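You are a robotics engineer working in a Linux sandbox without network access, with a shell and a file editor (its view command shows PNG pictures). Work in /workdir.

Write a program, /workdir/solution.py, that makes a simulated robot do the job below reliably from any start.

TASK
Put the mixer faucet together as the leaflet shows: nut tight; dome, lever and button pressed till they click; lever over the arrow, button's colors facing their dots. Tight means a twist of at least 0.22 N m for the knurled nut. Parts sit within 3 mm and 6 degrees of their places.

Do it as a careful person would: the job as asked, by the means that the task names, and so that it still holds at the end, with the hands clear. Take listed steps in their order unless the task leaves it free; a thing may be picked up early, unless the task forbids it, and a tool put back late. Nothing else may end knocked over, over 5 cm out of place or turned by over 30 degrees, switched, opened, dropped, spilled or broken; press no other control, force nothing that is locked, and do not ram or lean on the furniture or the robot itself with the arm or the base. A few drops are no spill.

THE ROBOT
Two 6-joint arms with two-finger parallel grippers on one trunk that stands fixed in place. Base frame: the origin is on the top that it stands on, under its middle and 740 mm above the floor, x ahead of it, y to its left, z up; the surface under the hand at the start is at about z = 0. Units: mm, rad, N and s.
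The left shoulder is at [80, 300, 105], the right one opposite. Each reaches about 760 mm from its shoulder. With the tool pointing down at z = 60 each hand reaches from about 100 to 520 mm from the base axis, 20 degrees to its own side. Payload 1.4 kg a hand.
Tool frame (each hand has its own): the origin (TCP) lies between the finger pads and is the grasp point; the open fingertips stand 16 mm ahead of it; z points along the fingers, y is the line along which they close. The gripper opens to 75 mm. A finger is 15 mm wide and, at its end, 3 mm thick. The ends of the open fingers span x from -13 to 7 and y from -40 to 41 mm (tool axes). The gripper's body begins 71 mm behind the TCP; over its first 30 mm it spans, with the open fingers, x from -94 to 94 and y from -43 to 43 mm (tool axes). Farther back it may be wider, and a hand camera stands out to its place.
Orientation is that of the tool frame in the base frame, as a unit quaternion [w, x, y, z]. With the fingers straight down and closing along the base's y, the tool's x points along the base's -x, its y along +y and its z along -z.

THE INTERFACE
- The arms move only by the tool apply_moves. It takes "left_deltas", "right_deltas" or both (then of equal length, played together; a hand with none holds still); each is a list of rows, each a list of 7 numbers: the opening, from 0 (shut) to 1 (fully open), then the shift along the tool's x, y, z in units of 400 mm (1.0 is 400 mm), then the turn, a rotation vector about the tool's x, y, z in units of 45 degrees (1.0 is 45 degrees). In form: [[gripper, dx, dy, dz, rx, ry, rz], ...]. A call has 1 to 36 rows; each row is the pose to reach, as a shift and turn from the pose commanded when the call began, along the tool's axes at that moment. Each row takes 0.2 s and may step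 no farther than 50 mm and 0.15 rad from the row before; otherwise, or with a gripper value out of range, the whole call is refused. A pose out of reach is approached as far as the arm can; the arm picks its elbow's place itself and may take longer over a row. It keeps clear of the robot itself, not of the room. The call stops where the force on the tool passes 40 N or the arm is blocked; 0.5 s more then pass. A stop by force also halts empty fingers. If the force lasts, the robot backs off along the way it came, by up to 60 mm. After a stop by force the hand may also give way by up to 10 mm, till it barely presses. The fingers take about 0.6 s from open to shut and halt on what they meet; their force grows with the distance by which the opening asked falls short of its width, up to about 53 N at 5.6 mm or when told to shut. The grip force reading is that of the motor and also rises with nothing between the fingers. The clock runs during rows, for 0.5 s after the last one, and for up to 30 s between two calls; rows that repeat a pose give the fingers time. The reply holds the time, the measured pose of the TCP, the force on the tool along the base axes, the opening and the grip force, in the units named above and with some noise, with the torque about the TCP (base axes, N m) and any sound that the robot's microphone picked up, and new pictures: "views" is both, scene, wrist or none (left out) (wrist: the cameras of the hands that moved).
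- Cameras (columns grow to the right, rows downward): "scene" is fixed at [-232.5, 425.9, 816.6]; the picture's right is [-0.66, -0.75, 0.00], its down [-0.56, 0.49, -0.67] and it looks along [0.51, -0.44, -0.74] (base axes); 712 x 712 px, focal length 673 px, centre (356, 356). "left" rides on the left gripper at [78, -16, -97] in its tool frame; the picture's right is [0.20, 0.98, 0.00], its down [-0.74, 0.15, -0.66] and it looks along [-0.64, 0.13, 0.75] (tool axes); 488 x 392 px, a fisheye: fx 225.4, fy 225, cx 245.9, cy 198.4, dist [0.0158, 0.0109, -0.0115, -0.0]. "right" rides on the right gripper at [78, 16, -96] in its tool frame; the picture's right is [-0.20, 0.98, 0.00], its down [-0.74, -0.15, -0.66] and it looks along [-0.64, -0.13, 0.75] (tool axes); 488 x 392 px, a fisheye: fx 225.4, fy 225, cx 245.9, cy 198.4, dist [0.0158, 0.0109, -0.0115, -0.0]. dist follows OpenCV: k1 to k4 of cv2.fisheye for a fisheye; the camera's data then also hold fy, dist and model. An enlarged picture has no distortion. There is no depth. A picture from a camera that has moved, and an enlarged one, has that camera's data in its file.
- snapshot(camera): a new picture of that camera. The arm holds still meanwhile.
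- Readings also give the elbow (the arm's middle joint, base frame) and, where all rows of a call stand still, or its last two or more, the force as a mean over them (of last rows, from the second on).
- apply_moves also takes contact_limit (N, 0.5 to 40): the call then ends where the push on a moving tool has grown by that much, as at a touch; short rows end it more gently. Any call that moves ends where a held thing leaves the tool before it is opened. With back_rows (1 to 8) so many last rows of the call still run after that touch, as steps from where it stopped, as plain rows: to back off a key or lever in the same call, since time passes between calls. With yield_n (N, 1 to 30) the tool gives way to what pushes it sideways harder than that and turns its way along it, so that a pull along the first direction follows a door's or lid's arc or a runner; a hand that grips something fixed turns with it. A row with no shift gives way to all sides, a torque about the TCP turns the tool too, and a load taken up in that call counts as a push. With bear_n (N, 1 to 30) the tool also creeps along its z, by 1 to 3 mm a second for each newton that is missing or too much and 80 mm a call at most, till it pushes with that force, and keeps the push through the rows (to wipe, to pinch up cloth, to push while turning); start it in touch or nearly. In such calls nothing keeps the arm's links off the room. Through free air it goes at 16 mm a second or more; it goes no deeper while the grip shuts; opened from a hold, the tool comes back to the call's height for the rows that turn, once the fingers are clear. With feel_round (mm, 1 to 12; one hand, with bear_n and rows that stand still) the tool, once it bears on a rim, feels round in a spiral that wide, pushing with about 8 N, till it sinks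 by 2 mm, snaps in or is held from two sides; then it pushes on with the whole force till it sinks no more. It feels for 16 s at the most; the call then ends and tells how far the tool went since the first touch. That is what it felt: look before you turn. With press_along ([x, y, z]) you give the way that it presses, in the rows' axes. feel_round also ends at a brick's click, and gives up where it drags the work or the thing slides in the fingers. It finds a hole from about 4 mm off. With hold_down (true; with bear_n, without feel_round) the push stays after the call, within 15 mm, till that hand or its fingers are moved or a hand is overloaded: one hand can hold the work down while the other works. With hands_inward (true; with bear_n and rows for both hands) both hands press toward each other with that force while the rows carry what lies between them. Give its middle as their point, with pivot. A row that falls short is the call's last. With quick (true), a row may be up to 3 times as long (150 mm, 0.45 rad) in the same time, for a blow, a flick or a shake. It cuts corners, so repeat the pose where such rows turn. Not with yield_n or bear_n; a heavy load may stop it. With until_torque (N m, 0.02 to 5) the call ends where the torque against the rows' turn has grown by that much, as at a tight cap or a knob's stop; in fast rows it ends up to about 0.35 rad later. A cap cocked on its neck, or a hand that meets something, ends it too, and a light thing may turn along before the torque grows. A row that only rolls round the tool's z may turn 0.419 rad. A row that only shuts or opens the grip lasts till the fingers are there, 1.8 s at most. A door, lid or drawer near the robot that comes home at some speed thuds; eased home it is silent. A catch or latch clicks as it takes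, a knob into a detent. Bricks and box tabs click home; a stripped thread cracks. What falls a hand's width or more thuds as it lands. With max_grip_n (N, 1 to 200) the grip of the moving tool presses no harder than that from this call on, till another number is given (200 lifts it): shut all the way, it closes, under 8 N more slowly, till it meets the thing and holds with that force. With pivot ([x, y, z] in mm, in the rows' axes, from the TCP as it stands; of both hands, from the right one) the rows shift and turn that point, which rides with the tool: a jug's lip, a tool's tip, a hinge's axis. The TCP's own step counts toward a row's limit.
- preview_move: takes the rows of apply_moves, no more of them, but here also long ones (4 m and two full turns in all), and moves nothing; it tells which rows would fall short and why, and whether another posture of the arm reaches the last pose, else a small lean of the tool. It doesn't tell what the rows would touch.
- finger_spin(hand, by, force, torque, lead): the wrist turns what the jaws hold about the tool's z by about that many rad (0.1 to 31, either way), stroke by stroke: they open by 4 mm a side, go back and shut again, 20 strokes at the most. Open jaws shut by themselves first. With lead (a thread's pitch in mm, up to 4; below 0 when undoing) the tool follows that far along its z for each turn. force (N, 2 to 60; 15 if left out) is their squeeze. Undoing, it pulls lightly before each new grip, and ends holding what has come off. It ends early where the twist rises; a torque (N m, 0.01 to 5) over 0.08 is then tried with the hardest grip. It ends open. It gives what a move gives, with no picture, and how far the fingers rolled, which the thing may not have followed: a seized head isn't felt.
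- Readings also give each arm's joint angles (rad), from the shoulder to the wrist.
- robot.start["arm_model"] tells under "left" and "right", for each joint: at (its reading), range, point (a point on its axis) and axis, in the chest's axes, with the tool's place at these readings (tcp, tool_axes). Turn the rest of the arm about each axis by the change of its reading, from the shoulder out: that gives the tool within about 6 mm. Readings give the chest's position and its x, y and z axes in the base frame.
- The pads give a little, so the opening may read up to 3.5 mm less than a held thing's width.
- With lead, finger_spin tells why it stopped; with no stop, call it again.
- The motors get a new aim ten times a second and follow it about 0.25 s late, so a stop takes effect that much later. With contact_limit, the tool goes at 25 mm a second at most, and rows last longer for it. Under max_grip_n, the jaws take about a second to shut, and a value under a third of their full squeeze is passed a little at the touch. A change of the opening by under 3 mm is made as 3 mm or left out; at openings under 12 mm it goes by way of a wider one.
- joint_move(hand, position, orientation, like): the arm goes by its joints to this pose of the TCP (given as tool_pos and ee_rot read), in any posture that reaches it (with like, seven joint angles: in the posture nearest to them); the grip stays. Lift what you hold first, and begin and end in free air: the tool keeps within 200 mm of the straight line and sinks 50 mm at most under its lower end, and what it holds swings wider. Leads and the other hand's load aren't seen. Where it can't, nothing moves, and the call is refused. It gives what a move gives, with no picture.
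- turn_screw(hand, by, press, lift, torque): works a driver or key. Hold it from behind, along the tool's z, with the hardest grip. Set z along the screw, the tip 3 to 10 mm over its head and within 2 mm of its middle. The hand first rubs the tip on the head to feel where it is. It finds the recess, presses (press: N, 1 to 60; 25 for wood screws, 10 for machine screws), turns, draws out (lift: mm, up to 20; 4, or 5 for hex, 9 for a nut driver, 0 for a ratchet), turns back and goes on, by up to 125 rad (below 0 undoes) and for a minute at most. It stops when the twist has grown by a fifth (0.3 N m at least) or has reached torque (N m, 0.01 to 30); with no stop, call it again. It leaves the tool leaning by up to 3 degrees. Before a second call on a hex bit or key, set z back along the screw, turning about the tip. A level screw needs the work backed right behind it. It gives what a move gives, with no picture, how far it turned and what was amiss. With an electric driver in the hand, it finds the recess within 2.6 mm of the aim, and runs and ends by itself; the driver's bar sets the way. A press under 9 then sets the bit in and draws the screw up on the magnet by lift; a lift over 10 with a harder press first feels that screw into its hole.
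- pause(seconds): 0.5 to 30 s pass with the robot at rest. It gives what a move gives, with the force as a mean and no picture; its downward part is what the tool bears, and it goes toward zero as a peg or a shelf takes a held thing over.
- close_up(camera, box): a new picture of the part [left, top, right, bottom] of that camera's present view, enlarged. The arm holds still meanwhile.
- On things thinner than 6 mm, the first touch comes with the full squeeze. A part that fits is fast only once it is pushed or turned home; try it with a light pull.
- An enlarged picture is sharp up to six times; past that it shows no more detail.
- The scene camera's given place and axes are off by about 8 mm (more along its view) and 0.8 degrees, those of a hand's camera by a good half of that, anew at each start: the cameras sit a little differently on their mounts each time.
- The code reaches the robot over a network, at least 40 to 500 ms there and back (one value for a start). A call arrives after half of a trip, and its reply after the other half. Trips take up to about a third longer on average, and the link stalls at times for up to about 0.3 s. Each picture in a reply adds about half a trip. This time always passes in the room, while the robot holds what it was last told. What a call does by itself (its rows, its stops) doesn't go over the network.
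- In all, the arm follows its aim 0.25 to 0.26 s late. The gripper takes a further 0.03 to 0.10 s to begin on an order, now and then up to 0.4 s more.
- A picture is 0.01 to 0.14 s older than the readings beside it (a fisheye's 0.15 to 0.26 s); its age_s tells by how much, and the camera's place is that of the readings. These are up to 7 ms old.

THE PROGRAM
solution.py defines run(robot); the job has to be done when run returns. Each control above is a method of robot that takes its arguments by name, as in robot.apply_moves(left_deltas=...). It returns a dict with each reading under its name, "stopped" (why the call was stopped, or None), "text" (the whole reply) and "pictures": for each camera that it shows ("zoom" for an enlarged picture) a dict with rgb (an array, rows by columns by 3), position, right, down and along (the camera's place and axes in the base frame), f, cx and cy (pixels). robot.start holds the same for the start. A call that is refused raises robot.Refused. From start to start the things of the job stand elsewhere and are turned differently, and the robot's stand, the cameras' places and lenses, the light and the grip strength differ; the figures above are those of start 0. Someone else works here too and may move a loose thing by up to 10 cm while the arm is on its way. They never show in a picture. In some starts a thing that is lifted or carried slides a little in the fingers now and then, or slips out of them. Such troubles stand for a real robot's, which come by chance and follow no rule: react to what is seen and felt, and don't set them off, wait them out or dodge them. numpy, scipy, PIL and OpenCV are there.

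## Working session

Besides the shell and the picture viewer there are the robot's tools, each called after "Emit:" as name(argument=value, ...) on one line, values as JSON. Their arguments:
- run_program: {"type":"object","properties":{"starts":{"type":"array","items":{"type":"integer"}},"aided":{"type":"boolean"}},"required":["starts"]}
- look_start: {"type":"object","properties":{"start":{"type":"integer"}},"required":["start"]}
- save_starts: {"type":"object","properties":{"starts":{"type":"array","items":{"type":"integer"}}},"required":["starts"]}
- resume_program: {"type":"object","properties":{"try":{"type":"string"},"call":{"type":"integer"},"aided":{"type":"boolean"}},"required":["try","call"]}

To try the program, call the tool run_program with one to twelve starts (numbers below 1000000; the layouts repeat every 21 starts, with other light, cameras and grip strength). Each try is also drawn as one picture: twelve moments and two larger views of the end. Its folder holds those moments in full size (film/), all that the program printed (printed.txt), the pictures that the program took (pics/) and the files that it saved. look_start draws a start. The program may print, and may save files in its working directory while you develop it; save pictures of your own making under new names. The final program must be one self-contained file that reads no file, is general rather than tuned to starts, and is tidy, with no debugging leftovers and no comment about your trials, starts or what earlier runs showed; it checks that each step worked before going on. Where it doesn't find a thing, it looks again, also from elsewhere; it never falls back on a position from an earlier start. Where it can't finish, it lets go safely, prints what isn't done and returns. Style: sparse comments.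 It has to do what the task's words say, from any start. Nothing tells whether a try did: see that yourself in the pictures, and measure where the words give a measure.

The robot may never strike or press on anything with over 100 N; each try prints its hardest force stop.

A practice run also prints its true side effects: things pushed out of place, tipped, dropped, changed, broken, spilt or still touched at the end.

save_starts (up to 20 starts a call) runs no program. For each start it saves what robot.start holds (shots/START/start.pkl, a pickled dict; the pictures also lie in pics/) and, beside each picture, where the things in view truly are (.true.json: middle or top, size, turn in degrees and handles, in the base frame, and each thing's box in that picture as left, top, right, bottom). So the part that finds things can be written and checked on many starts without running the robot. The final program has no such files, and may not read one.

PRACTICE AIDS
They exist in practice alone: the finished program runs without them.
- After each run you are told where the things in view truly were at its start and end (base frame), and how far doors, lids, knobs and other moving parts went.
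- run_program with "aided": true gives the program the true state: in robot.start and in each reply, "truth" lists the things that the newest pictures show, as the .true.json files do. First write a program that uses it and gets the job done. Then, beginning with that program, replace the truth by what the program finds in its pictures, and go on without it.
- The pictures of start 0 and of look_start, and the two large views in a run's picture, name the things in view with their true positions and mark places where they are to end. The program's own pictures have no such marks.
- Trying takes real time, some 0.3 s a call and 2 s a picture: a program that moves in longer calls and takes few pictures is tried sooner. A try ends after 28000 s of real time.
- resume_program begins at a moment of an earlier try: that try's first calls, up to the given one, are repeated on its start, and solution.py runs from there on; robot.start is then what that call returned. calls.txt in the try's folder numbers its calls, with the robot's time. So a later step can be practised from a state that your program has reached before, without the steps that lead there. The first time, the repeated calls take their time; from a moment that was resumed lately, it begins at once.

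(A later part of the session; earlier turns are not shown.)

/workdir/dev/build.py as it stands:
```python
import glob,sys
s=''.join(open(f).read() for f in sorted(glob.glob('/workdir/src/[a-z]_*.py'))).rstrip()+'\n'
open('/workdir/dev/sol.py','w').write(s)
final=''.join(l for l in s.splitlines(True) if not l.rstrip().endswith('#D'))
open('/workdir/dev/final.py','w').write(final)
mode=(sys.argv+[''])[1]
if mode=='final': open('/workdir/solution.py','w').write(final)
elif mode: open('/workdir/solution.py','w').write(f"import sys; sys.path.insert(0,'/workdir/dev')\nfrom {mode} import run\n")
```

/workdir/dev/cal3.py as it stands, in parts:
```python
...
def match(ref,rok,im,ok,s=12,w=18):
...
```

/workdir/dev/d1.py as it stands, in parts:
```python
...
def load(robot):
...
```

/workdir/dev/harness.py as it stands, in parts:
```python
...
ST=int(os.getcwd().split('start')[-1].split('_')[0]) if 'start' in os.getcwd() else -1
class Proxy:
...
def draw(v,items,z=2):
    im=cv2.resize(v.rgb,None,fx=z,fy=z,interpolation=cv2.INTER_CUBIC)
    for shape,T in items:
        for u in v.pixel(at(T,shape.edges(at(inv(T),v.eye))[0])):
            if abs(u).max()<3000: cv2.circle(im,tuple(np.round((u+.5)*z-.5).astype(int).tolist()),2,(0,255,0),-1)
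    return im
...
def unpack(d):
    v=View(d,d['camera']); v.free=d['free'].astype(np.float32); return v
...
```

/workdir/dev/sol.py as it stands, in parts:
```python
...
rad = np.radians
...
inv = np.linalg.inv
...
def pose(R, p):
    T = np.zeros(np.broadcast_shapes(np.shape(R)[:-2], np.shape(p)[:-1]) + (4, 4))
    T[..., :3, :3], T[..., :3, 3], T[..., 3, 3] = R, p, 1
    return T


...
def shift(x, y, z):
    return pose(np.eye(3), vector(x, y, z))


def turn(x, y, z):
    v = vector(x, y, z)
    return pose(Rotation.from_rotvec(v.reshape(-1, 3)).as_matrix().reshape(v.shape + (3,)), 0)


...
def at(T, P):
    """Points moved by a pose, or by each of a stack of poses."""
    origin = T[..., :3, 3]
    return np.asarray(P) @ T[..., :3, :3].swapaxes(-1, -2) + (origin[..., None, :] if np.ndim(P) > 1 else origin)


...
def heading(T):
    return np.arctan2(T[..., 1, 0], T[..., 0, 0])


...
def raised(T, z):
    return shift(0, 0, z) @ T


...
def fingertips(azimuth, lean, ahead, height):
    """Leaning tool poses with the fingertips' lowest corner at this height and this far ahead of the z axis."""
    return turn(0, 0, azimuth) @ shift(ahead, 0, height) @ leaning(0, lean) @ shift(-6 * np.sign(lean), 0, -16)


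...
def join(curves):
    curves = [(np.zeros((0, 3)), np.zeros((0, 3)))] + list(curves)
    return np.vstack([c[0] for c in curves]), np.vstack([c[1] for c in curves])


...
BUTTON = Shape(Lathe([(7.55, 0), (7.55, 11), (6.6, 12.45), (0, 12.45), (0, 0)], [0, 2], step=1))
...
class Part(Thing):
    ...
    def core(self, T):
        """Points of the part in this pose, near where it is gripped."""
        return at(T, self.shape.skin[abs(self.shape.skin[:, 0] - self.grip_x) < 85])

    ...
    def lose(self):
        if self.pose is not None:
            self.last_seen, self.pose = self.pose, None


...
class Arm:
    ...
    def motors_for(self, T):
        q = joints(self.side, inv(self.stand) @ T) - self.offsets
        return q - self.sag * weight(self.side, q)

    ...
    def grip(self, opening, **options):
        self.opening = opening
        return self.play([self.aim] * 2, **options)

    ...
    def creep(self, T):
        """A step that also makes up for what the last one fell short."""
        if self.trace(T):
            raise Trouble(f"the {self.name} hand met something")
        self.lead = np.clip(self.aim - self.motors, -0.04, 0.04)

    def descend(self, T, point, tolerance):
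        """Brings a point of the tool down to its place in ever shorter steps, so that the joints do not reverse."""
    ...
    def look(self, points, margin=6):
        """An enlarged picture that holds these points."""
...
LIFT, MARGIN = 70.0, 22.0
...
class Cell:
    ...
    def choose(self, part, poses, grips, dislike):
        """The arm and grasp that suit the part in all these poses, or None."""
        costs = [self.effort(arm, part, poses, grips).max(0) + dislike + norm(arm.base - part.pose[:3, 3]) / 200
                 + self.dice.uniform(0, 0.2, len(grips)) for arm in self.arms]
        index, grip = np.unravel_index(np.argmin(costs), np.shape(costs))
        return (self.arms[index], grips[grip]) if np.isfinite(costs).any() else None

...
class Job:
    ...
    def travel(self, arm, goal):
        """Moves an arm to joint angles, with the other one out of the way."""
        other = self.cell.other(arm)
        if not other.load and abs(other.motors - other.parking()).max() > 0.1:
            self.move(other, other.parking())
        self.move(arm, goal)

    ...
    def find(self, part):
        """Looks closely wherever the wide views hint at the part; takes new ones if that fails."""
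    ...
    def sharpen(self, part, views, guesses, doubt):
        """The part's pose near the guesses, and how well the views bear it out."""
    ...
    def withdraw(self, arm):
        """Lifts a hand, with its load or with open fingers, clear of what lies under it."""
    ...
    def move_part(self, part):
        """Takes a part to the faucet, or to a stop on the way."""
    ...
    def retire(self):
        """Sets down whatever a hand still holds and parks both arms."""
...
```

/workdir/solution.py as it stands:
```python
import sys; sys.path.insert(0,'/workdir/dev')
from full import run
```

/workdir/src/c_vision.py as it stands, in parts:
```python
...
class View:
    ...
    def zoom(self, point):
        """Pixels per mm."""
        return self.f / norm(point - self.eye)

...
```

```bash
cd /workdir; sed -n '/done dome/,$p' runs/051_start105/log.txt | grep -v "^  truth\|^   moved" | cut -c1-150 | head -150
```

```text
== CKPT call 514 t=1148.9 real=2562 wait=2298 pics=115 rss=435 done dome
lever right 4.4 spare 15 h 9.0 [ -95.  -120.     4.4] yaw -40.0 tilt 15.0 lean 15.0
  pre #71 lever: [ -99.54 -387.17    2.65] yaw 160.4 tilt 11.0 score 0.80
  pre #72 lever: [ -99.51 -387.3     1.84] yaw 160.3 tilt 11.1 score 0.87
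  pre #73 lever: [ -99.39 -387.29    2.36] yaw 160.3 tilt 11.0 score 0.90
  grasp miss [-0.14  0.69 -1.34] width 33.0 [ 0.9 -0.6  2.5]
   weigh 0.9 [0.9] [0.05 0.04 0.03] [ 0.08 -0.02  0.01]
  hand #74 lever: [ -98.09 -119.29   72.08] yaw -41.8 tilt 14.3 score 0.90
lever left 2.1 spare 15 h 10.0 [ -0.    0.  143.5] yaw -0.0 tilt 0.0 lean 29.0
  pre #75 lever: [ -93.59 -119.06    2.75] yaw -39.8 tilt 14.5 score 0.84
  pre #76 lever: [ -93.31 -119.13    2.83] yaw -39.6 tilt 14.3 score 0.90
  pre #77 lever: [ -93.9  -118.99    3.21] yaw -39.7 tilt 14.0 score 0.89
  grasp miss [-0.82 -0.02 -0.03] width 32.8 [0.5 0.9 1.9]
   weigh 0.81 [0.82] [-0.54  0.06  0.18] [ 0.03 -0.11  0.04]
  hand #78 lever: [ -2.23  -0.45 172.28] yaw -1.0 tilt 2.1 score 0.81
== CKPT call 561 t=1233.8 real=2723 wait=2450 pics=123 rss=435 hover lever
  trim [1.85 0.98 0.48]
   weigh 0.82 [0.81] [ 0.27 -0.08 -0.09] [-0.12  0.07 -0.02]
  hand #79 lever: [ -0.43   0.28 171.04] yaw -0.2 tilt 0.3 score 0.82
  settle [-0.59  0.5   0.21] [  1.27   1.48 163.69] yaw 0.1 tilt 0.2
    slide 157.7 [  3.02  -0.83 160.59] yaw -0.0 tilt 0.5 [ 0.2 -1.4  0.1]
    slide 151.6 [  2.11   0.18 158.31] yaw -0.3 tilt 0.5 [ 0.2 -1.6  4.2]
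    wiggle 0 [2. 0.] 5.0 [0. 0.] [  2.33   1.83 152.24] yaw 0.3 tilt 1.3 [-1.9  2.  -3.2]
    slide 146.2 [  0.43  -0.13 144.91] yaw -0.3 tilt 1.0 [ 1.8 -2.3  1.9]
   weigh 0.82 [0.82, 0.8] [-0.14  0.05  0.06] [-0.07  0.07 -0.02]
  seat #80 lever: [  1.27  -0.64 145.37] yaw -0.7 tilt 3.2 score 0.82
  push 3 [ -0.18  -0.28 174.47] [-0.54  0.58 -0.06] [0.3 1.  2.5] 20.0
  push 7 [ -1.03  -0.06 173.29] [-0.66  0.74  0.21] [0.5 0.5 5.6] 20.0
  push 11 [ -1.27   0.37 172.28] [-0.49  0.86  0.32] [ 0.7  0.2 10.3] 20.0
  push 15 [ -2.05  -0.24 171.56] [-0.78  1.14  0.22] [ 0.3  1.  11.4] 20.0
  push 19 [ -3.62  -0.34 170.31] [-0.95  1.4   0.44] [-0.6  1.  15.6] 20.0
   [597] heard: snap
  push 23 [ -3.9   -0.43 168.67] [-1.11  1.66  0.49] [ 0.7 -1.  19.4] 19.8
   weigh 0.78 [0.79, 0.8] [ 2.54  0.51 -1.16] [-0.05 -0.21 -0.16]
  seat #81 lever: [ -0.22  -0.11 143.82] yaw -0.4 tilt 0.1 score 0.78
== CKPT call 600 t=1292.1 real=2874 wait=2597 pics=130 rss=435 done lever
button right 5.7 spare 15 h 11.0 [  0.   0. 169.] yaw -0.0 tilt 0.0 lean 29.0
  pre #82 button: [ -16.77 -332.22    4.97] yaw 27.0 tilt 0.4 score 0.90
  pre #83 button: [ -16.93 -332.32    4.96] yaw 26.3 tilt 0.3 score 0.90
  pre #84 button: [ -16.47 -332.22    4.71] yaw 27.3 tilt 0.5 score 0.90
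   [615] stopped in row 1 (right hand): the force on the tool passed its limit at 40 N (the readings are from after the stop); the commanded pose is n
  grasp miss [ 0.22 -1.94  2.51] width 0.0 [ 0.4  0.  -0.5]
button: the fingers missed the button
   weigh 0.86 [0.84] [-0.37  0.56  0.82] [-0.02 -0.02 -0.03]
  find #85 button: [  -8.96 -320.67    3.31] yaw 29.1 tilt 0.9 score 0.87
   weigh 0.65 [0.64] [0.08 2.39 4.34] [-17.71   3.77  27.92]
  find #86 button: [  -4.85 -322.87    9.78] yaw -118.6 tilt 87.5 score 0.71
button right 6.3 spare 15 h 10.0 [  0.  -0. 169.] yaw -0.0 tilt 0.0 lean 22.0
  pre #87 button: [ -11.67 -320.46    5.09] yaw 29.4 tilt 0.5 score 0.91
  pre #88 button: [ -10.83 -320.87    4.86] yaw 28.5 tilt 0.7 score 0.93
  pre #89 button: [ -10.33 -320.58    4.65] yaw 28.2 tilt 0.6 score 0.92
  grasp miss [ 0.4  -0.02 -0.88] width 13.6 [0.1 0.1 0.7]
   weigh 0.97 [0.97] [ 0.15  0.21 -0.16] [ 0.1   0.03 -0.02]
  hand #90 button: [ -0.23   2.92 190.02] yaw 0.7 tilt 1.3 score 0.97
== CKPT call 636 t=1353.8 real=2973 wait=2686 pics=139 rss=435 hover button
  trim [-0.62  1.16  0.23]
   weigh 0.97 [0.98] [-0.04 -0.02  0.02] [0.   0.15 0.18]
  hand #91 button: [  1.66   1.53 183.98] yaw -0.2 tilt 0.1 score 0.97
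  settle [ 0.1  -0.11  0.23] [ -0.52   1.06 177.46] yaw -0.1 tilt 0.2
    slide 171.5 [ -0.52   0.68 171.6 ] yaw 0.0 tilt 0.3 [1.9 1.  0.8]
    slide 168.2 [ -0.65   1.31 168.62] yaw -0.1 tilt 0.1 [1.9 0.7 1.6]
   weigh 0.81 [0.82, 0.54] [-0.33 -0.54  0.54] [-0.23  0.3   0.73]
  seat #92 button: [  0.47   0.03 168.31] yaw 0.1 tilt 0.1 score 0.81
  push 3 [ -0.08   3.6  179.77] [-0.16  0.46 -0.11] [0.9 1.  3.1] 0.0
  push 7 [ -0.71   4.52 178.47] [ 0.04  0.62 -0.03] [1.  0.8 5.9] 0.0
  push 11 [ -0.97   4.97 176.59] [0.   0.84 0.01] [1.  0.9 8.4] 0.0
  push 15 [ -7.29   6.22 170.51] [-0.37  2.53  0.9 ] [ 0.   1.6 12.2] 0.0
  push 19 [ -8.15   5.62 169.58] [-0.6   2.79  0.8 ] [ 0.1  1.7 14.3] 0.0
  push 23 [ -8.58   5.97 168.7 ] [-0.67  2.89  0.86] [ 0.   2.  16.4] 0.0
  push 27 [ -9.76   5.17 165.15] [-1.07  3.47  1.01] [ 0.1  3.3 19.9] 0.0
  push 31 [-10.18   5.49 162.07] [-1.42  3.95  1.  ] [ 0.5  2.5 23.4] 0.0
  push 35 [-11.     5.63 161.39] [-1.49  4.04  1.14] [ 1.6  2.1 25.8] 0.0
  push 39 [-11.66   5.48 160.64] [-1.6   4.26  1.19] [ 1.6  2.7 29.7] 0.0
  push 43 [-12.39   5.53 159.96] [-1.65  4.35  1.34] [ 0.2  3.2 32.9] 0.0
The button does not click.
button right 8.7 spare 15 h 11.0 [  0.  -0. 169.] yaw -0.0 tilt 0.0 lean 29.0
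  pre #93 button: [ -0.82   0.37 169.47] yaw 8.2 tilt 0.2 score 0.79
  pre #94 button: [ -0.52   0.38 169.2 ] yaw 8.9 tilt 0.6 score 0.82
  pre #95 button: [  0.1   -1.46 168.68] yaw 8.6 tilt 0.9 score 0.89
  grasp miss [ 0.44 -0.16 -0.46] width 13.4 [0.6 1.7 1.2]
   weigh 0.95 [0.93] [ 0.52  0.49 -0.33] [ 0.03 -0.18 -0.3 ]
  hand #96 button: [  0.86   1.94 192.45] yaw -0.5 tilt 0.2 score 0.95
== CKPT call 697 t=1430.2 real=3158 wait=2856 pics=148 rss=435 hover button
  trim [0.01 0.55 0.1 ]
   weigh 0.91 [0.93] [-0.36 -0.29  0.22] [0.04 0.22 0.34]
  hand #97 button: [  1.56   1.61 185.09] yaw -0.7 tilt 0.2 score 0.91
  settle [-0.03 -0.34  0.44] [ -0.02   0.21 177.53] yaw -0.0 tilt 0.0
    slide 171.5 [ -0.34  -0.08 171.97] yaw -0.0 tilt 0.5 [1.2 0.9 1. ]
    slide 168.1 [  1.     0.88 167.23] yaw -0.1 tilt 0.1 [0.6 0.3 3.2]
   weigh 0.77 [0.75, 0.53] [-0.25 -0.2   0.28] [-0.19  0.31  0.54]
  seat #98 button: [  0.14  -0.29 168.92] yaw 0.7 tilt 0.4 score 0.77
  push 3 [  0.33   3.38 180.29] [-0.21  0.32  0.03] [1.  2.  3.6] 0.0
  push 7 [  0.19   3.36 178.9 ] [-0.19  0.43  0.09] [0.6 1.3 4.7] 0.0
  push 11 [ -0.24   4.27 176.89] [-0.    0.58  0.25] [2.2 2.2 9.1] 0.0
  push 15 [ -1.16   3.69 175.46] [-0.17  0.91  0.34] [ 2.2  2.1 11.5] 0.0
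  push 19 [ -2.09   5.05 174.15] [-0.1   1.09  0.52] [ 0.6  1.9 13.1] 0.0
   [739] heard: snap
  push 23 [ -5.94   7.25 168.72] [-0.13  2.32  0.98] [ 1.8  2.8 16.2] 0.0
   weigh 0.76 [0.78, 0.62] [-0.36 -0.71  0.72] [-0.82  0.27 -0.35]
  seat #99 button: [  0.16   0.   167.27] yaw 4.7 tilt 0.3 score 0.76
  pre #100 button: [  1.03   0.7  167.33] yaw 5.0 tilt 0.9 score 0.79
  pre #101 button: [  0.86   0.39 167.55] yaw 5.0 tilt 0.5 score 0.81
  pre #102 button: [ -0.08  -0.19 167.8 ] yaw 5.2 tilt 0.5 score 0.93
  grasp miss [-0.31 -0.35 -0.25] width 13.6 [1.4 0.9 2.9]
   weigh 0.72 [0.73, 0.6] [ 0.02  0.22 -0.18] [0.36 0.51 0.64]
  seat #103 button: [  0.18   0.25 167.48] yaw -0.7 tilt 0.2 score 0.72
== CKPT call 762 t=1521.6 real=3394 wait=3079 pics=160 rss=435 done button
   weigh 0.79 [0.81, 0.81] [ 0.33 -0.08 -0.03] [-0.37 -0.4  -0.59]
  seat #104 spout: [ 0.19 -0.08 49.  ] yaw 1.7 tilt 1.5 score 0.79
   weigh 0.81 [0.83, 0.82] [ 0.19  0.62 -0.24] [ 0.27 -0.06 -0.01]
  seat #105 lever: [  0.45   0.36 143.39] yaw -0.8 tilt 0.2 score 0.81
The faucet is assembled.
END 1542.7 3436.2666339874268
```

```bash
cd /workdir; sed -n '/done lever/,$p' runs/051_start112/log.txt | grep -v "^  truth\|^   moved\|push" | cut -c1-150 | head -30; sed -n '/done lower/,/done spout/p' runs/051_start105/log.txt | grep -v "^  truth\|^   moved\|push\|slide" | cut -c1-150 | head -30
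```

```text
== CKPT call 571 t=1145.9 real=2582 wait=2314 pics=121 rss=402 done lever
button right 6.4 spare 15 h 10.0 [  0.  -0. 169.] yaw -0.0 tilt 0.0 lean 22.0
  pre #70 button: [ -78.36 -376.3     5.08] yaw -20.2 tilt 0.7 score 0.89
  pre #71 button: [ -78.39 -376.9     5.18] yaw -20.2 tilt 0.5 score 0.87
  pre #72 button: [ -78.11 -376.18    4.76] yaw -20.1 tilt 0.4 score 0.91
  grasp miss [0.45 0.33 0.93] width 0.0 [1.1 0.5 2.2]
button: the fingers missed the button
   weigh 0.88 [0.87] [-0.42 -0.23  0.58] [-0.05 -0.09 -0.01]
  find #73 button: [ -65.54 -370.07    4.26] yaw -18.8 tilt 0.8 score 0.89
   weigh 0.61 [0.61] [-0.24 -0.08  0.16] [-0.92  1.32 52.81]
  find #74 button: [ -60.05 -369.24    9.88] yaw -82.9 tilt 89.1 score 0.68
button right 9.8 spare 15 h 6.0 [ -20. -315.    4.] yaw -20.0 tilt 0.0 lean 1.0
  pre #75 button: [ -66.51 -369.4     4.62] yaw -18.1 tilt 0.7 score 0.97
  pre #76 button: [ -66.91 -369.55    4.43] yaw -18.1 tilt 0.8 score 0.96
  pre #77 button: [ -67.15 -369.69    3.96] yaw -18.4 tilt 0.4 score 0.94
  grasp miss [-0.1  -0.5   0.52] width 13.6 [-0.2 -0.3  0.9]
   weigh 0.97 [0.98] [-0.02  0.01  0.02] [-0.03  0.14 -0.17]
  hand #78 button: [ -22.58 -317.95   73.56] yaw -20.5 tilt 0.8 score 0.97
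button right 5.3 spare 15 h 11.0 [  0.  -0. 169.] yaw -0.0 tilt 0.0 lean 29.0
  pre #79 button: [ -20.8  -313.65    4.97] yaw -19.1 tilt 0.8 score 0.92
  pre #80 button: [ -22.07 -312.97    3.76] yaw -20.5 tilt 1.1 score 0.93
  pre #81 button: [ -21.44 -313.76    4.58] yaw -20.1 tilt 0.7 score 0.93
  grasp miss [-0.26 -0.02 -0.65] width 13.2 [-0.1  0.7  1.6]
   weigh 0.95 [0.96] [ 0.23  0.02 -0.12] [-0.16 -0.04  0.21]
  hand #82 button: [  4.31   1.74 192.  ] yaw 6.4 tilt 0.6 score 0.95
== CKPT call 641 t=1242.1 real=2776 wait=2483 pics=134 rss=402 hover button
  trim [0.15 0.19 0.24]
   weigh 0.96 [0.96] [-0.25 -0.02  0.13] [0.12 0.05 0.07]
  hand #83 button: [  1.1    0.07 185.28] yaw -0.1 tilt 0.4 score 0.96
  settle [ 0.15 -0.26 -2.5 ] [  0.3   -0.07 174.74] yaw 0.0 tilt 0.3
== CKPT call 183 t=496.2 real=1073 wait=877 pics=59 rss=435 done lower glide ring
spout left 3.8 spare 15 h 17.0 [-0. -0. 48.] yaw -30.0 tilt 0.0 lean 29.0
  pre #30 spout: [ 34.6  269.32   3.08] yaw -93.7 tilt 0.3 score 0.77
  pre #31 spout: [ 34.48 269.02   3.26] yaw -93.2 tilt 0.3 score 0.71
  pre #32 spout: [ 34.41 270.23   5.11] yaw -94.6 tilt 0.6 score 0.74
  grasp miss [ 0.4  -0.03  0.3 ] width 52.4 [-0.6 -1.8  0.6]
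   weigh 0.34 [0.71] [ 5.81  1.1  -1.8 ] [  5.07 -19.97  -9.24]
  hand #33 spout: [  8.65  -0.45 132.81] yaw -41.0 tilt 22.4 score 0.71
spout: no hand can move the spout
   weigh 0.87 [0.79] [ 1.27 -1.78  1.61] [-0.13 -0.7  -0.7 ]
  find #34 spout: [-124.6     1.18   12.78] yaw -119.6 tilt 30.8 score 0.82
spout right 4.4 spare 15 h 18.0 [-0. -0. 48.] yaw -75.0 tilt 0.0 lean 36.0
  pre #35 spout: [-127.58    1.7    12.96] yaw -119.7 tilt 31.0 score 0.60
  pre #36 spout: [-127.54    1.71   13.01] yaw -119.7 tilt 31.2 score 0.66
  pre #37 spout: [-126.61    1.19   13.64] yaw -119.7 tilt 30.9 score 0.64
  grasp miss [ 0.12 -0.19 -1.33] width 51.0 [1.  2.6 0.9]
   weigh 0.74 [0.74] [-0.12  0.   -0.03] [-0.04  0.01  0.02]
  hand #38 spout: [ -0.24  -7.17 127.49] yaw -76.6 tilt 3.9 score 0.74
== CKPT call 233 t=591.8 real=1230 wait=1017 pics=69 rss=435 hover spout
  trim [0.94 0.12 0.45]
   weigh 0.72 [0.63] [-1.96  0.45 -1.2 ] [-0.22 -0.13  0.32]
  hand #39 spout: [  0.33   1.31 129.3 ] yaw -75.2 tilt 0.2 score 0.72
  settle [-0.02 -0.27 -1.14] [  0.92  -0.14 123.31] yaw -75.0 tilt 0.6
    wiggle 0 [2. 0.] 5.0 [0. 0.] [  2.93  -0.57 121.12] yaw -75.1 tilt 0.1 [-1.9  0.3 -0.8]
    wiggle 1 [-1.94  0.92] 5.0 [0.   0.21] [  0.97   1.64 121.98] yaw -75.4 tilt 0.5 [ 2.5 -0.4  2.5]
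    wiggle 2 [ 1.46 -1.78] 6.0 [-0.59  0.03] [  4.22  -2.91 121.61] yaw -75.2 tilt 0.7 [0.2 1.2 1.4]
    wiggle 3 [-0.6   2.38] 4.8 [-1.14  0.41] [ -1.77   2.39 121.39] yaw -75.3 tilt 0.5 [ 1.3 -1.7  0. ]
    wiggle 4 [-0.51 -2.55] 4.1 [-0.5   0.44] [  1.07  -1.09 121.56] yaw -75.0 tilt 0.5 [-0.7  0.2  0.8]
    wiggle 5 [1.64 2.21] 4.7 [-0.7   0.04] [  0.4    1.11 121.01] yaw -75.6 tilt 1.0 [-1.9 -2.2 -0.7]
    wiggle 6 [-2.56 -1.37] 5.9 [-0.04  0.4 ] [  0.41   0.11 121.83] yaw -75.6 tilt 1.0 [2.4 1.8 2.8]
```

```bash
cd /workdir/dev; cat > d3.py <<'E'
"""button grasp margins"""
from d1 import *
def run(robot):
    robot=Proxy(robot); job=load(robot); dice=np.random.default_rng(ST); t0=time.time(); part=job.parts[8]; arm=None
    V=list(itertools.product((200,15),(6,8,9.5),(-3.4,-0.5,2)))*3; dice.shuffle(V)
    for sq,h,ahead in V:
        if time.time()-t0>900: break
        try:
            if arm is None or part.pose is None:
                for a in job.arms: job.withdraw(a)
                job.find(part)
                while part.fallen: job.move_part(part); job.find(part)
                az=rad(np.arange(0,360,10)); G=fingertips(az,rad(25)+0*az,-2,6)
                arm,g=job.cell.choose(part,part.pose[None],G,0*az); A=heading(part.pose)+az[np.argmin(abs(G-g).sum((1,2)))]
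                arm.opening=part.opening; job.travel(arm,arm.motors_for(raised(part.pose@g,LIFT)))
            def tool(): return shift(*part.pose[:3,3])@fingertips(A,rad(25),ahead,h)
            arm.creep(raised(tool(),14))
            view=arm.look(part.core(part.pose),20); T,s=job.sharpen(part,[view],part.pose,[.03,.03,.1,4,4,2])
            if s<.7: part.lose(); print('LOST',s); continue
            moved=(inv(turn(0,0,A))@(T-part.pose))[:3,3]; part.pose=T
            arm.descend(tool(),[0,0,12],1.0)
            miss=at(turn(0,0,-A),at(arm.tool,[0,0,12])-at(tool(),[0,0,12]))
            st=arm.grip(0,max_grip_n=sq)
            print('R',sq,h,ahead,'miss',miss,'eff',round(h+miss[2],1),round(ahead+miss[0],1),'width',arm.width,arm.force,'z',T[2,3].round(1),'before',moved,st and 'STOP')
            arm.grip(part.opening,max_grip_n=200)
        except Exception: traceback.print_exc(file=sys.stdout); job.retire(); arm=None
E
python3 build.py d3
```

```text
(no output)
```

Emit:
run_program(starts=[26,31,35,40], aided=true)

```text
start 26: the program ran to its end; ended at 531 s after 259 calls; force stops 0; side effects: none; picture: runs/052_start26/film.png
truly, at the start (base frame, mm): foot ring middle [184.0, 225.0, 6.0], turned -69.0 degrees; glide ring middle [294.0, 380.0, 15.0], turned -90.0 degrees; glide ring middle [293.0, 292.0, 15.0], turned -90.0 degrees; swivel spout middle [377.0, 307.0, 57.0], turned 180.0 degrees; valve cartridge middle [302.0, -189.0, 42.0], turned 145.0 degrees; knurled nut middle [357.0, -277.0, 18.0], turned -162.0 degrees; dome cover middle [376.0, -400.0, 13.0], turned 89.0 degrees; faucet lever middle [273.0, -371.0, 15.0], turned -70.0 degrees; hot and cold button middle [173.0, -227.0, 7.0], turned -64.0 degrees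; parts tray middle [335.0, 292.0, 37.0], turned -90.0 degrees; parts tray middle [320.0, -298.0, 11.0], turned -90.0 degrees; leaflet middle [556.0, -89.0, 133.0], turned -79.0 degrees; faucet block middle [315.0, -13.0, 61.0], turned -90.0 degrees
truly, at the end (base frame, mm): foot ring middle [184.0, 225.0, 6.0], turned -69.0 degrees; glide ring middle [294.0, 380.0, 15.0], turned -90.0 degrees; glide ring middle [293.0, 292.0, 15.0], turned -90.0 degrees; swivel spout middle [377.0, 307.0, 57.0], turned 180.0 degrees; valve cartridge middle [302.0, -189.0, 42.0], turned 145.0 degrees; knurled nut middle [357.0, -277.0, 18.0], turned -162.0 degrees; dome cover middle [376.0, -400.0, 13.0], turned 89.0 degrees; faucet lever middle [273.0, -371.0, 15.0], turned -70.0 degrees; hot and cold button middle [226.0, -249.0, 9.0], turned -51.0 degrees; parts tray middle [335.0, 292.0, 37.0], turned -90.0 degrees; parts tray middle [320.0, -298.0, 11.0], turned -90.0 degrees

start 31: the program ran to its end; ended at 510 s after 402 calls; force stops 0; side effects: none; picture: runs/052_start31/film.png
truly, at the start (base frame, mm): foot ring middle [137.0, 199.0, 6.0], turned -52.0 degrees; glide ring middle [278.0, 260.0, 15.0], turned -90.0 degrees; glide ring middle [278.0, 172.0, 15.0], turned -90.0 degrees; swivel spout middle [341.0, 52.0, 31.0], turned 65.0 degrees; valve cartridge middle [372.0, -313.0, 42.0], turned -94.0 degrees; knurled nut middle [319.0, -377.0, 18.0], turned -87.0 degrees; dome cover middle [322.0, -472.0, 13.0], turned -48.0 degrees; faucet lever middle [229.0, -450.0, 12.0], turned 23.0 degrees; hot and cold button middle [296.0, -300.0, 11.0], turned 4.0 degrees; parts tray middle [320.0, 172.0, 37.0], turned -90.0 degrees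; parts tray middle [325.0, -398.0, 11.0], turned -94.0 degrees; leaflet middle [561.0, -179.0, 133.0], turned -93.0 degrees; faucet block middle [315.0, -113.0, 61.0], turned -90.0 degrees
truly, at the end (base frame, mm): foot ring middle [137.0, 199.0, 6.0], turned -52.0 degrees; glide ring middle [278.0, 260.0, 15.0], turned -90.0 degrees; glide ring middle [278.0, 172.0, 15.0], turned -90.0 degrees; swivel spout middle [341.0, 52.0, 31.0], turned 65.0 degrees; valve cartridge middle [372.0, -313.0, 42.0], turned -94.0 degrees; knurled nut middle [319.0, -377.0, 18.0], turned -87.0 degrees; dome cover middle [322.0, -472.0, 13.0], turned -48.0 degrees; faucet lever middle [232.0, -450.0, 12.0], turned 28.0 degrees; hot and cold button middle [316.0, -298.0, 11.0], turned 15.0 degrees; parts tray middle [325.0, -398.0, 11.0], turned -94.0 degrees; faucet block middle [315.0, -113.0, 61.0], turned -90.0 degrees; leaflet middle [561.0, -179.0, 133.0], turned -93.0 degrees; parts tray middle [320.0, 172.0, 37.0], turned -90.0 degrees

start 35: the program ran to its end; ended at 507 s after 198 calls; force stops 0; side effects: none; picture: runs/052_start35/film.png
truly, at the start (base frame, mm): foot ring middle [206.0, 394.0, 6.0], turned 20.0 degrees; glide ring middle [259.0, 469.0, 15.0], turned -73.0 degrees; glide ring middle [285.0, 385.0, 15.0], turned -73.0 degrees; swivel spout middle [380.0, 422.0, 32.0], turned -171.0 degrees; valve cartridge middle [314.0, -161.0, 42.0], turned 86.0 degrees; knurled nut middle [370.0, -211.0, 18.0], turned -93.0 degrees; dome cover middle [370.0, -315.0, 13.0], turned 45.0 degrees; faucet lever middle [122.0, -91.0, 9.0], turned -140.0 degrees; hot and cold button middle [142.0, -178.0, 7.0], turned 3.0 degrees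; parts tray middle [325.0, 398.0, 37.0], turned -73.0 degrees; parts tray middle [328.0, -208.0, 11.0], turned -93.0 degrees; faucet block middle [315.0, 87.0, 61.0], turned -90.0 degrees; leaflet middle [573.0, 119.0, 133.0], turned -86.0 degrees
truly, at the end (base frame, mm): foot ring middle [206.0, 394.0, 6.0], turned 20.0 degrees; glide ring middle [259.0, 469.0, 15.0], turned -73.0 degrees; glide ring middle [285.0, 385.0, 15.0], turned -73.0 degrees; swivel spout middle [380.0, 422.0, 32.0], turned -171.0 degrees; valve cartridge middle [314.0, -161.0, 42.0], turned 86.0 degrees; knurled nut middle [370.0, -211.0, 18.0], turned -93.0 degrees; dome cover middle [370.0, -315.0, 13.0], turned 45.0 degrees; faucet lever middle [122.0, -91.0, 9.0], turned -140.0 degrees; hot and cold button middle [143.0, -351.0, 8.0], turned 68.0 degrees; parts tray middle [325.0, 398.0, 37.0], turned -73.0 degrees; parts tray middle [328.0, -208.0, 11.0], turned -93.0 degrees; faucet block middle [315.0, 87.0, 61.0], turned -90.0 degrees

start 40: the program ran to its end; ended at 565 s after 438 calls; force stops 0; side effects: none; picture: runs/052_start40/film.png
truly, at the start (base frame, mm): foot ring middle [147.0, 71.0, 6.0], turned 91.0 degrees; glide ring middle [281.0, 270.0, 15.0], turned -88.0 degrees; glide ring middle [284.0, 182.0, 15.0], turned -88.0 degrees; swivel spout middle [367.0, 200.0, 57.0], turned -178.0 degrees; valve cartridge middle [336.0, -295.0, 42.0], turned -77.0 degrees; knurled nut middle [378.0, -375.0, 18.0], turned -94.0 degrees; dome cover middle [371.0, -463.0, 13.0], turned -94.0 degrees; faucet lever middle [290.0, -452.0, 19.0], turned 24.0 degrees; hot and cold button middle [227.0, -345.0, 7.0], turned 120.0 degrees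; parts tray middle [336.0, -372.0, 11.0], turned -94.0 degrees; parts tray middle [326.0, 183.0, 37.0], turned -88.0 degrees; faucet block middle [315.0, -113.0, 61.0], turned -90.0 degrees; leaflet middle [536.0, 9.0, 133.0], turned -88.0 degrees
truly, at the end (base frame, mm): foot ring middle [147.0, 71.0, 6.0], turned 91.0 degrees; glide ring middle [281.0, 270.0, 15.0], turned -88.0 degrees; glide ring middle [284.0, 182.0, 15.0], turned -88.0 degrees; swivel spout middle [367.0, 200.0, 57.0], turned -178.0 degrees; valve cartridge middle [336.0, -295.0, 42.0], turned -77.0 degrees; knurled nut middle [378.0, -375.0, 18.0], turned -94.0 degrees; dome cover middle [371.0, -463.0, 13.0], turned -94.0 degrees; faucet lever middle [290.0, -452.0, 19.0], turned 24.0 degrees; hot and cold button middle [132.0, -181.0, 7.0], turned 87.0 degrees; parts tray middle [336.0, -372.0, 11.0], turned -94.0 degrees; parts tray middle [326.0, 183.0, 37.0], turned -88.0 degrees; faucet block middle [315.0, -113.0, 61.0], turned -90.0 degrees
```

```bash
cd /workdir; python3 - <<'E'
import re,glob
rows=[]
for f in sorted(glob.glob('runs/052_*/log.txt')):
    L=[l for l in open(f) if l.startswith(('R ','LOST'))]
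    for l,n in zip(L,L[1:]+['']):
        if l[0]=='R':
            m=re.match(r'R (\S+) (\S+) (\S+) miss \[(.*?)\] eff (\S+) (\S+) width (\S+) \[(.*?)\] z (\S+)',l)
            after=re.search(r'before \[(.*?)\]',n)
            rows.append((int(m[1]),float(m[5]),float(m[6]),float(m[4].split()[1]),float(m[7]),f[14:16],' '.join('%.1f'%float(x) for x in after[1].split()) if after else n[:4],'STOP' in l))
for r in sorted(rows): print(*r)
E
```

```text
15 3.9 2.3 0.91 13.3 31 -0.9 1.4 0.0 False
15 4.7 1.5 0.28 14.1 40 -0.3 -0.5 -0.1 False
15 4.9 -1.0 -0.2 14.0 31 -0.4 0.3 -1.2 False
15 5.1 -0.6 -0.05 14.2 35 -0.4 -1.0 -0.1 False
15 5.4 -3.5 -0.84 14.2 40 0.5 -2.5 -0.3 False
15 5.5 1.4 -0.49 14.0 31 -0.5 1.2 0.1 False
15 5.6 -0.9 -0.85 14.0 26 -0.6 -1.4 0.2 False
15 5.7 -1.1 -0.62 13.9 40 -0.0 -0.6 -0.0 False
15 5.8 0.1 0.73 14.0 31 -0.7 1.6 -0.1 False
15 6.1 -1.4 -0.31 14.0 31 -1.7 0.3 -0.1 False
15 6.1 -0.6 0.49 13.8 26 0.5 0.5 0.7 False
15 6.2 -3.5 -0.38 14.0 26 -2.8 -0.4 0.6 False
15 6.2 1.9 0.04 13.6 40 -0.3 0.4 -0.4 False
15 6.4 -3.4 -0.13 14.0 31 0.1 -0.3 0.8 False
15 6.6 -3.4 -0.35 14.1 35 -0.7 -1.1 0.3 False
15 6.6 -3.2 -0.14 14.2 40 0.1 -0.6 -0.1 False
15 6.6 -2.8 -0.48 14.0 26 -2.2 0.4 0.1 False
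15 6.8 -3.6 0.43 14.1 40 0.9 -0.8 -0.2 False
15 6.8 -3.1 -0.18 14.0 31 0.7 -0.0 -0.1 False
15 6.9 -3.5 0.6 14.1 35 0.7 0.1 -0.1 False
15 6.9 1.5 0.58 13.4 35 -0.4 -0.5 -0.3 False
15 6.9 1.8 0.03 13.0 31 -2.2 1.1 0.1 False
15 6.9 2.2 -0.2 13.8 26 -0.5 -0.6 -0.0 False
15 7.0 -3.9 -0.11 14.2 40 0.4 -0.0 0.0 False
15 7.0 1.2 0.15 13.6 40 -1.3 0.4 0.1 False
15 7.2 -4.1 -0.38 13.9 40 0.9 -1.7 -0.3 False
15 7.2 -3.2 -0.49 14.0 31 -0.0 0.2 -0.1 False
15 7.4 -3.2 -0.12 14.0 31 0.3 0.1 0.1 False
15 7.4 1.7 -0.3 13.7 31 0.1 1.4 1.4 False
15 7.4 2.6 -0.35 12.5 40 -1.2 -0.4 0.1 False
15 7.5 -0.3 -0.21 14.1 40 0.5 -0.5 0.1 False
15 7.6 1.1 -0.07 14.0 26 -2.4 -1.1 1.1 False
15 7.8 -1.3 -0.52 14.0 31 -1.2 0.3 0.7 False
15 7.8 1.4 0.02 13.1 40 -0.5 -0.2 -0.4 False
15 7.9 -0.4 -0.09 14.0 31 1.5 0.6 -0.6 False
15 8.0 -4.0 -0.48 14.1 40 0.7 -1.3 0.1 False
15 8.1 -0.6 0.47 14.0 31 0.6 1.2 0.2 False
15 8.1 -0.5 -0.65 14.0 26 0.2 -1.2 -0.2 False
15 8.1 -0.3 -0.19 14.0 40 -0.8 -1.1 -0.0 False
15 8.2 -3.2 0.33 14.2 35 0.1 -1.7 0.1 False
15 8.2 1.9 -0.43 13.7 31 1.4 0.4 -0.6 False
15 8.4 -0.2 0.29 14.1 40 -0.1 -0.4 0.1 False
15 8.5 -3.2 -0.4 14.0 26 2.7 -1.2 -1.4 False
15 8.5 -1.2 -0.71 14.2 40 -0.5 -0.5 0.8 False
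15 8.6 -0.7 -0.97 14.2 40 0.4 -1.2 -0.8 False
15 8.7 -0.4 -0.38 14.0 31 0.1 1.1 -0.3 False
15 8.7 1.7 0.31 13.8 26 2.4 1.1 -1.5 False
15 9.1 -0.4 0.51 14.0 26 2.5 0.4 -1.0 False
15 9.3 1.4 0.03 13.8 26 2.8 0.1 -0.3 False
15 9.7 -0.5 0.09 14.2 40 -1.2 -0.1 0.4 False
15 9.8 -2.7 0.03 14.2 40 0.6 -1.0 -0.2 False
15 9.8 2.4 -0.23 12.6 31 -0.8 1.0 -0.3 False
15 9.9 -4.1 -0.58 0.4 31 10.2 -1.1 -0.6 False
15 9.9 1.9 -0.55 0.0 40 -7.4 -0.1 0.3 False
15 10.1 -2.8 0.18 14.1 40 0.9 -1.1 0.1 False
15 10.1 -0.9 -0.41 14.0 31 0.5 -0.9 0.0 False
15 10.1 1.6 -0.22 12.6 31 -0.9 0.2 -0.1 False
15 10.1 2.6 0.36 12.7 40 -0.4 0.0 -0.4 False
15 10.3 2.2 0.9 0.0 35 -6.6 -1.2 0.4 False
15 10.3 2.5 -0.27 12.2 40 -0.7 -0.2 -0.3 False
15 10.4 -3.7 -0.27 14.0 31 1.1 -0.8 0.2 False
200 5.0 -0.4 -0.69 13.5 26 -2.3 -0.7 1.1 False
200 5.5 -3.9 -0.53 13.8 40 0.6 -1.2 -0.3 False
200 5.5 -3.1 0.05 13.8 40 0.3 -0.3 0.2 False
200 5.7 -0.6 -0.77 13.6 40 -0.0 -1.6 -0.2 False
200 6.0 -4.0 -0.41 13.4 40 0.7 -1.9 -0.1 False
200 6.0 -3.3 -0.16 13.7 31 -0.0 0.3 0.1 False
200 6.0 -3.1 -0.32 13.6 35 1.0 -1.6 -0.1 False
200 6.1 -0.6 -0.07 13.5 26 -0.3 -0.5 -0.1 False
200 6.1 1.7 0.33 13.3 35 0.6 -0.7 -0.1 False
200 6.2 -3.1 -0.04 13.7 31 1.5 -0.5 -0.3 False
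200 6.2 -0.7 -0.62 13.8 40 0.5 -1.7 0.1 False
200 6.2 1.5 -0.43 13.0 31 -0.2 1.3 0.1 False
200 6.3 -0.5 0.77 13.3 31 -1.9 1.0 0.5 False
200 6.5 -0.3 0.5 13.7 31 0.2 0.5 0.5 False
200 6.5 2.1 0.03 12.7 40 -0.3 -0.4 -0.1 False
200 6.6 -3.5 -0.48 13.7 31 -0.8 -0.0 0.8 False
200 6.7 -0.3 0.46 13.7 31  False
200 6.7 -0.0 -0.53 13.6 40 -0.4 -1.0 0.2 False
200 6.9 1.5 -0.22 13.3 31 -0.1 0.5 0.2 False
200 7.0 -0.5 -0.89 13.6 40 0.7 -1.1 0.4 False
200 7.0 1.7 0.11 12.6 31 -1.1 0.6 -0.0 False
200 7.2 -3.4 -0.09 13.4 35 0.4 -0.8 -0.0 False
200 7.4 2.1 -0.38 13.5 26 2.2 -0.6 -0.1 False
200 7.6 -3.3 -0.91 13.5 40 0.4 -1.8 0.2 False
200 7.7 -3.2 -0.09 13.7 31 0.4 0.6 0.2 False
200 7.7 -0.8 -0.21 13.7 31 -0.4 0.1 -0.3 False
200 7.7 -0.5 0.86 13.6 40 0.0 -0.5 0.1 False
200 7.9 2.2 -0.11 12.1 40 -1.1 -0.5 0.1 False
200 8.0 -3.2 0.88 13.5 40 0.4 -0.0 0.0 False
200 8.1 -3.9 -0.14 13.7 31 1.1 -0.3 -0.6 False
200 8.1 -0.6 -0.38 13.5 40 0.3 -0.6 0.2 False
200 8.1 1.7 0.09 11.9 31 -1.2 1.3 -0.3 False
200 8.2 -3.3 -0.0 13.7 31 0.3 -0.2 -0.1 False
200 8.2 -0.9 0.31 13.5 26 -2.0 -0.2 1.2 False
200 8.2 -0.3 0.5 13.5 40 -0.5 0.3 -0.1 False
200 8.3 -3.3 -0.01 13.5 26 -1.9 -0.7 1.0 False
200 8.3 -0.6 -0.16 13.7 31 0.9 -0.1 -0.2 False
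200 8.5 2.0 0.35 12.0 40 -1.8 -0.7 0.4 False
200 8.6 -0.9 0.43 13.5 26 0.5 -0.5 0.3 False
200 8.6 -0.4 -0.14 13.3 31 0.2 -0.1 0.5 False
200 8.7 1.4 -0.66 13.0 31 0.1 -0.4 -0.1 False
200 8.8 1.8 0.34 12.7 40 0.2 0.6 -0.2 False
200 8.9 -3.9 -0.63 13.3 31 0.8 -0.7 0.1 False
200 8.9 1.3 -0.35 12.7 40 -0.3 -0.3 0.2 False
200 8.9 1.8 -0.63 0.0 35 LOST False
200 9.0 -3.2 -0.26 13.5 26 -0.2 -1.4 -0.6 False
200 9.0 -2.8 0.07 13.5 40 0.7 -0.4 0.2 False
200 9.1 -2.9 -0.55 13.6 40 0.9 -1.1 -0.0 False
200 9.3 -3.7 -0.42 13.6 40 -0.0 -1.2 0.0 False
200 9.3 -3.4 -0.07 0.0 26 6.3 -2.1 -1.4 False
200 9.3 -0.7 0.04 13.3 31 -0.2 1.8 -0.7 False
200 9.3 1.9 0.26 13.5 26 2.1 -0.2 -0.1 False
200 9.5 2.0 0.2 12.0 35 -0.8 -0.3 0.3 False
200 9.7 -0.5 0.51 13.3 40 0.1 -0.3 -0.1 False
200 9.7 1.7 -0.07 11.8 40 -0.2 -0.7 0.1 False
200 9.8 -1.4 -0.16 13.3 31 0.8 -0.1 -0.0 False
200 10.0 1.5 -0.37 13.0 31 0.3 0.8 0.3 False
200 10.1 0.0 0.44 13.1 40 -0.6 0.4 0.2 False
200 10.2 -0.4 -0.33 13.4 35 0.4 -0.8 0.1 False
200 10.2 2.1 -0.88 0.0 40 LOST True
200 10.3 -0.2 -0.26 0.0 26 LOST False
200 10.4 -3.8 -0.02 0.0 31 4.0 0.6 0.1 False
200 10.4 -0.4 -0.51 13.2 26 -1.7 -1.5 0.3 False
```

```bash
cd /workdir/dev; python3 - <<'E'
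from harness import *
out=[]
for f in ('051_start105/v_084','051_start105/v_089','051_start112/v_072','051_start112/v_081'):
    d=pickle.load(open('/workdir/runs/'+f+'.pkl','rb')); v=unpack(d[2]); im=draw(v,[(BUTTON,d[3])],1); im[v.free==0]=im[v.free==0]*.7+np.array([0,0,70]); out.append(im); print(v.eye-d[3][:3,3], v.zoom(d[3][:3,3]))
cv2.imwrite('/tmp/m.jpg',np.hstack(out)[...,::-1])
E
sed -n '605,617p' ../runs/051_start105/calls.txt; echo; sed -n '572,592p' ../runs/051_start112/calls.txt; grep "moved in hand" -B1 ../runs/051_start1*/log.txt | grep -A1 "button" | grep moved | cut -c1-120
```

```text
[-83.07 -97.21  81.94] 11.987073119173262
[ -18.66 -118.02   99.82] 11.692848394538798
[-85.59 -74.79 100.37] 12.005598311383245
[-118.54   18.28   86.58] 12.306872754535547
605 1300.9 s apply_moves
606 1301.1 s close_up
607 1303.2 s apply_moves
608 1303.4 s close_up
609 1305.4 s apply_moves
610 1306.5 s apply_moves
611 1306.8 s close_up
612 1308.8 s apply_moves
613 1309.9 s apply_moves
614 1311.1 s apply_moves
615 1312.2 s apply_moves
616 1313.6 s apply_moves
617 1315.9 s apply_moves

572 1146.0 s close_up
573 1146.3 s close_up
574 1148.2 s preview_move
575 1148.3 s preview_move
576 1152.7 s apply_moves
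577 1152.8 s close_up
578 1154.7 s apply_moves
579 1154.8 s close_up
580 1156.5 s apply_moves
581 1157.5 s apply_moves
582 1157.6 s close_up
583 1159.3 s apply_moves
584 1160.3 s apply_moves
585 1161.3 s apply_moves
586 1162.5 s apply_moves
587 1163.7 s apply_moves
588 1165.9 s apply_moves
589 1168.5 s apply_moves
590 1168.6 s close_up
591 1171.9 s apply_moves
592 1172.0 s close_up
../runs/051_start105/log.txt:   moved in hand [ 0.78  1.99 -1.14] [0.91 0.02 0.35]
../runs/051_start105/log.txt:   moved in hand [ 0.25  0.3  -0.25] [ 0.11 -0.06 -0.14]
../runs/051_start105/log.txt:   moved in hand [ 1.37  2.31 -0.49] [ 0.43 -0.88 -0.86]
../runs/051_start105/log.txt:   moved in hand [ 0.76  0.68 -0.49] [ 0.1  -0.28 -0.28]
../runs/051_start106/log.txt:   moved in hand [-2.27  1.26  0.37] [0.62 0.36 2.01]
../runs/051_start106/log.txt:   moved in hand [-0.15 -0.48  0.21] [-0.09  0.03 -0.04]
../runs/051_start107/log.txt:   moved in hand [ 0.61 -0.57 -0.2 ] [-0.61 -0.7  -0.66]
../runs/051_start107/log.txt:   moved in hand [-0.24 -0.25  0.23] [-0.06  0.04  0.73]
../runs/051_start108/log.txt:   moved in hand [-0.71 -0.13 -0.74] [ 0.1  -0.45 -4.27]
../runs/051_start108/log.txt:   moved in hand [ 1.22 -0.35 -0.19] [0.91 0.25 9.12]
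../runs/051_start108/log.txt:   moved in hand [-0.6   0.04  0.2 ] [-0.05  0.11 -9.55]
../runs/051_start109/log.txt:   moved in hand [-0.21 -2.12 -0.1 ] [-0.51 -0.02  3.15]
../runs/051_start109/log.txt:   moved in hand [ 1.96 -0.88 -0.64] [-0.83  0.73  6.85]
../runs/051_start109/log.txt:   moved in hand [-0.81  0.7   0.36] [0.23 0.   0.64]
../runs/051_start112/log.txt:   moved in hand [-1.15 -1.81  0.05] [-0.54  0.16 -0.54]
../runs/051_start112/log.txt:   moved in hand [ 2.56  1.37 -0.48] [-0.07 -0.86  6.31]
../runs/051_start112/log.txt:   moved in hand [ 0.67  0.07 -0.27] [-0.16 -0.28 -0.1 ]
../runs/051_start114/log.txt:   moved in hand [ 2.01 -1.11  0.07] [-1.04 -0.76  1.06]
../runs/051_start114/log.txt:   moved in hand [-0.09 -0.06  0.  ] [-0.03  0.05 -0.37]
../runs/051_start115/log.txt:   moved in hand [ 2.79 -0.47 -0.71] [ 1.33 -0.96  0.79]
../runs/051_start115/log.txt:   moved in hand [ 0.8  -0.26 -0.61] [-0.32 -0.15  0.64]
```

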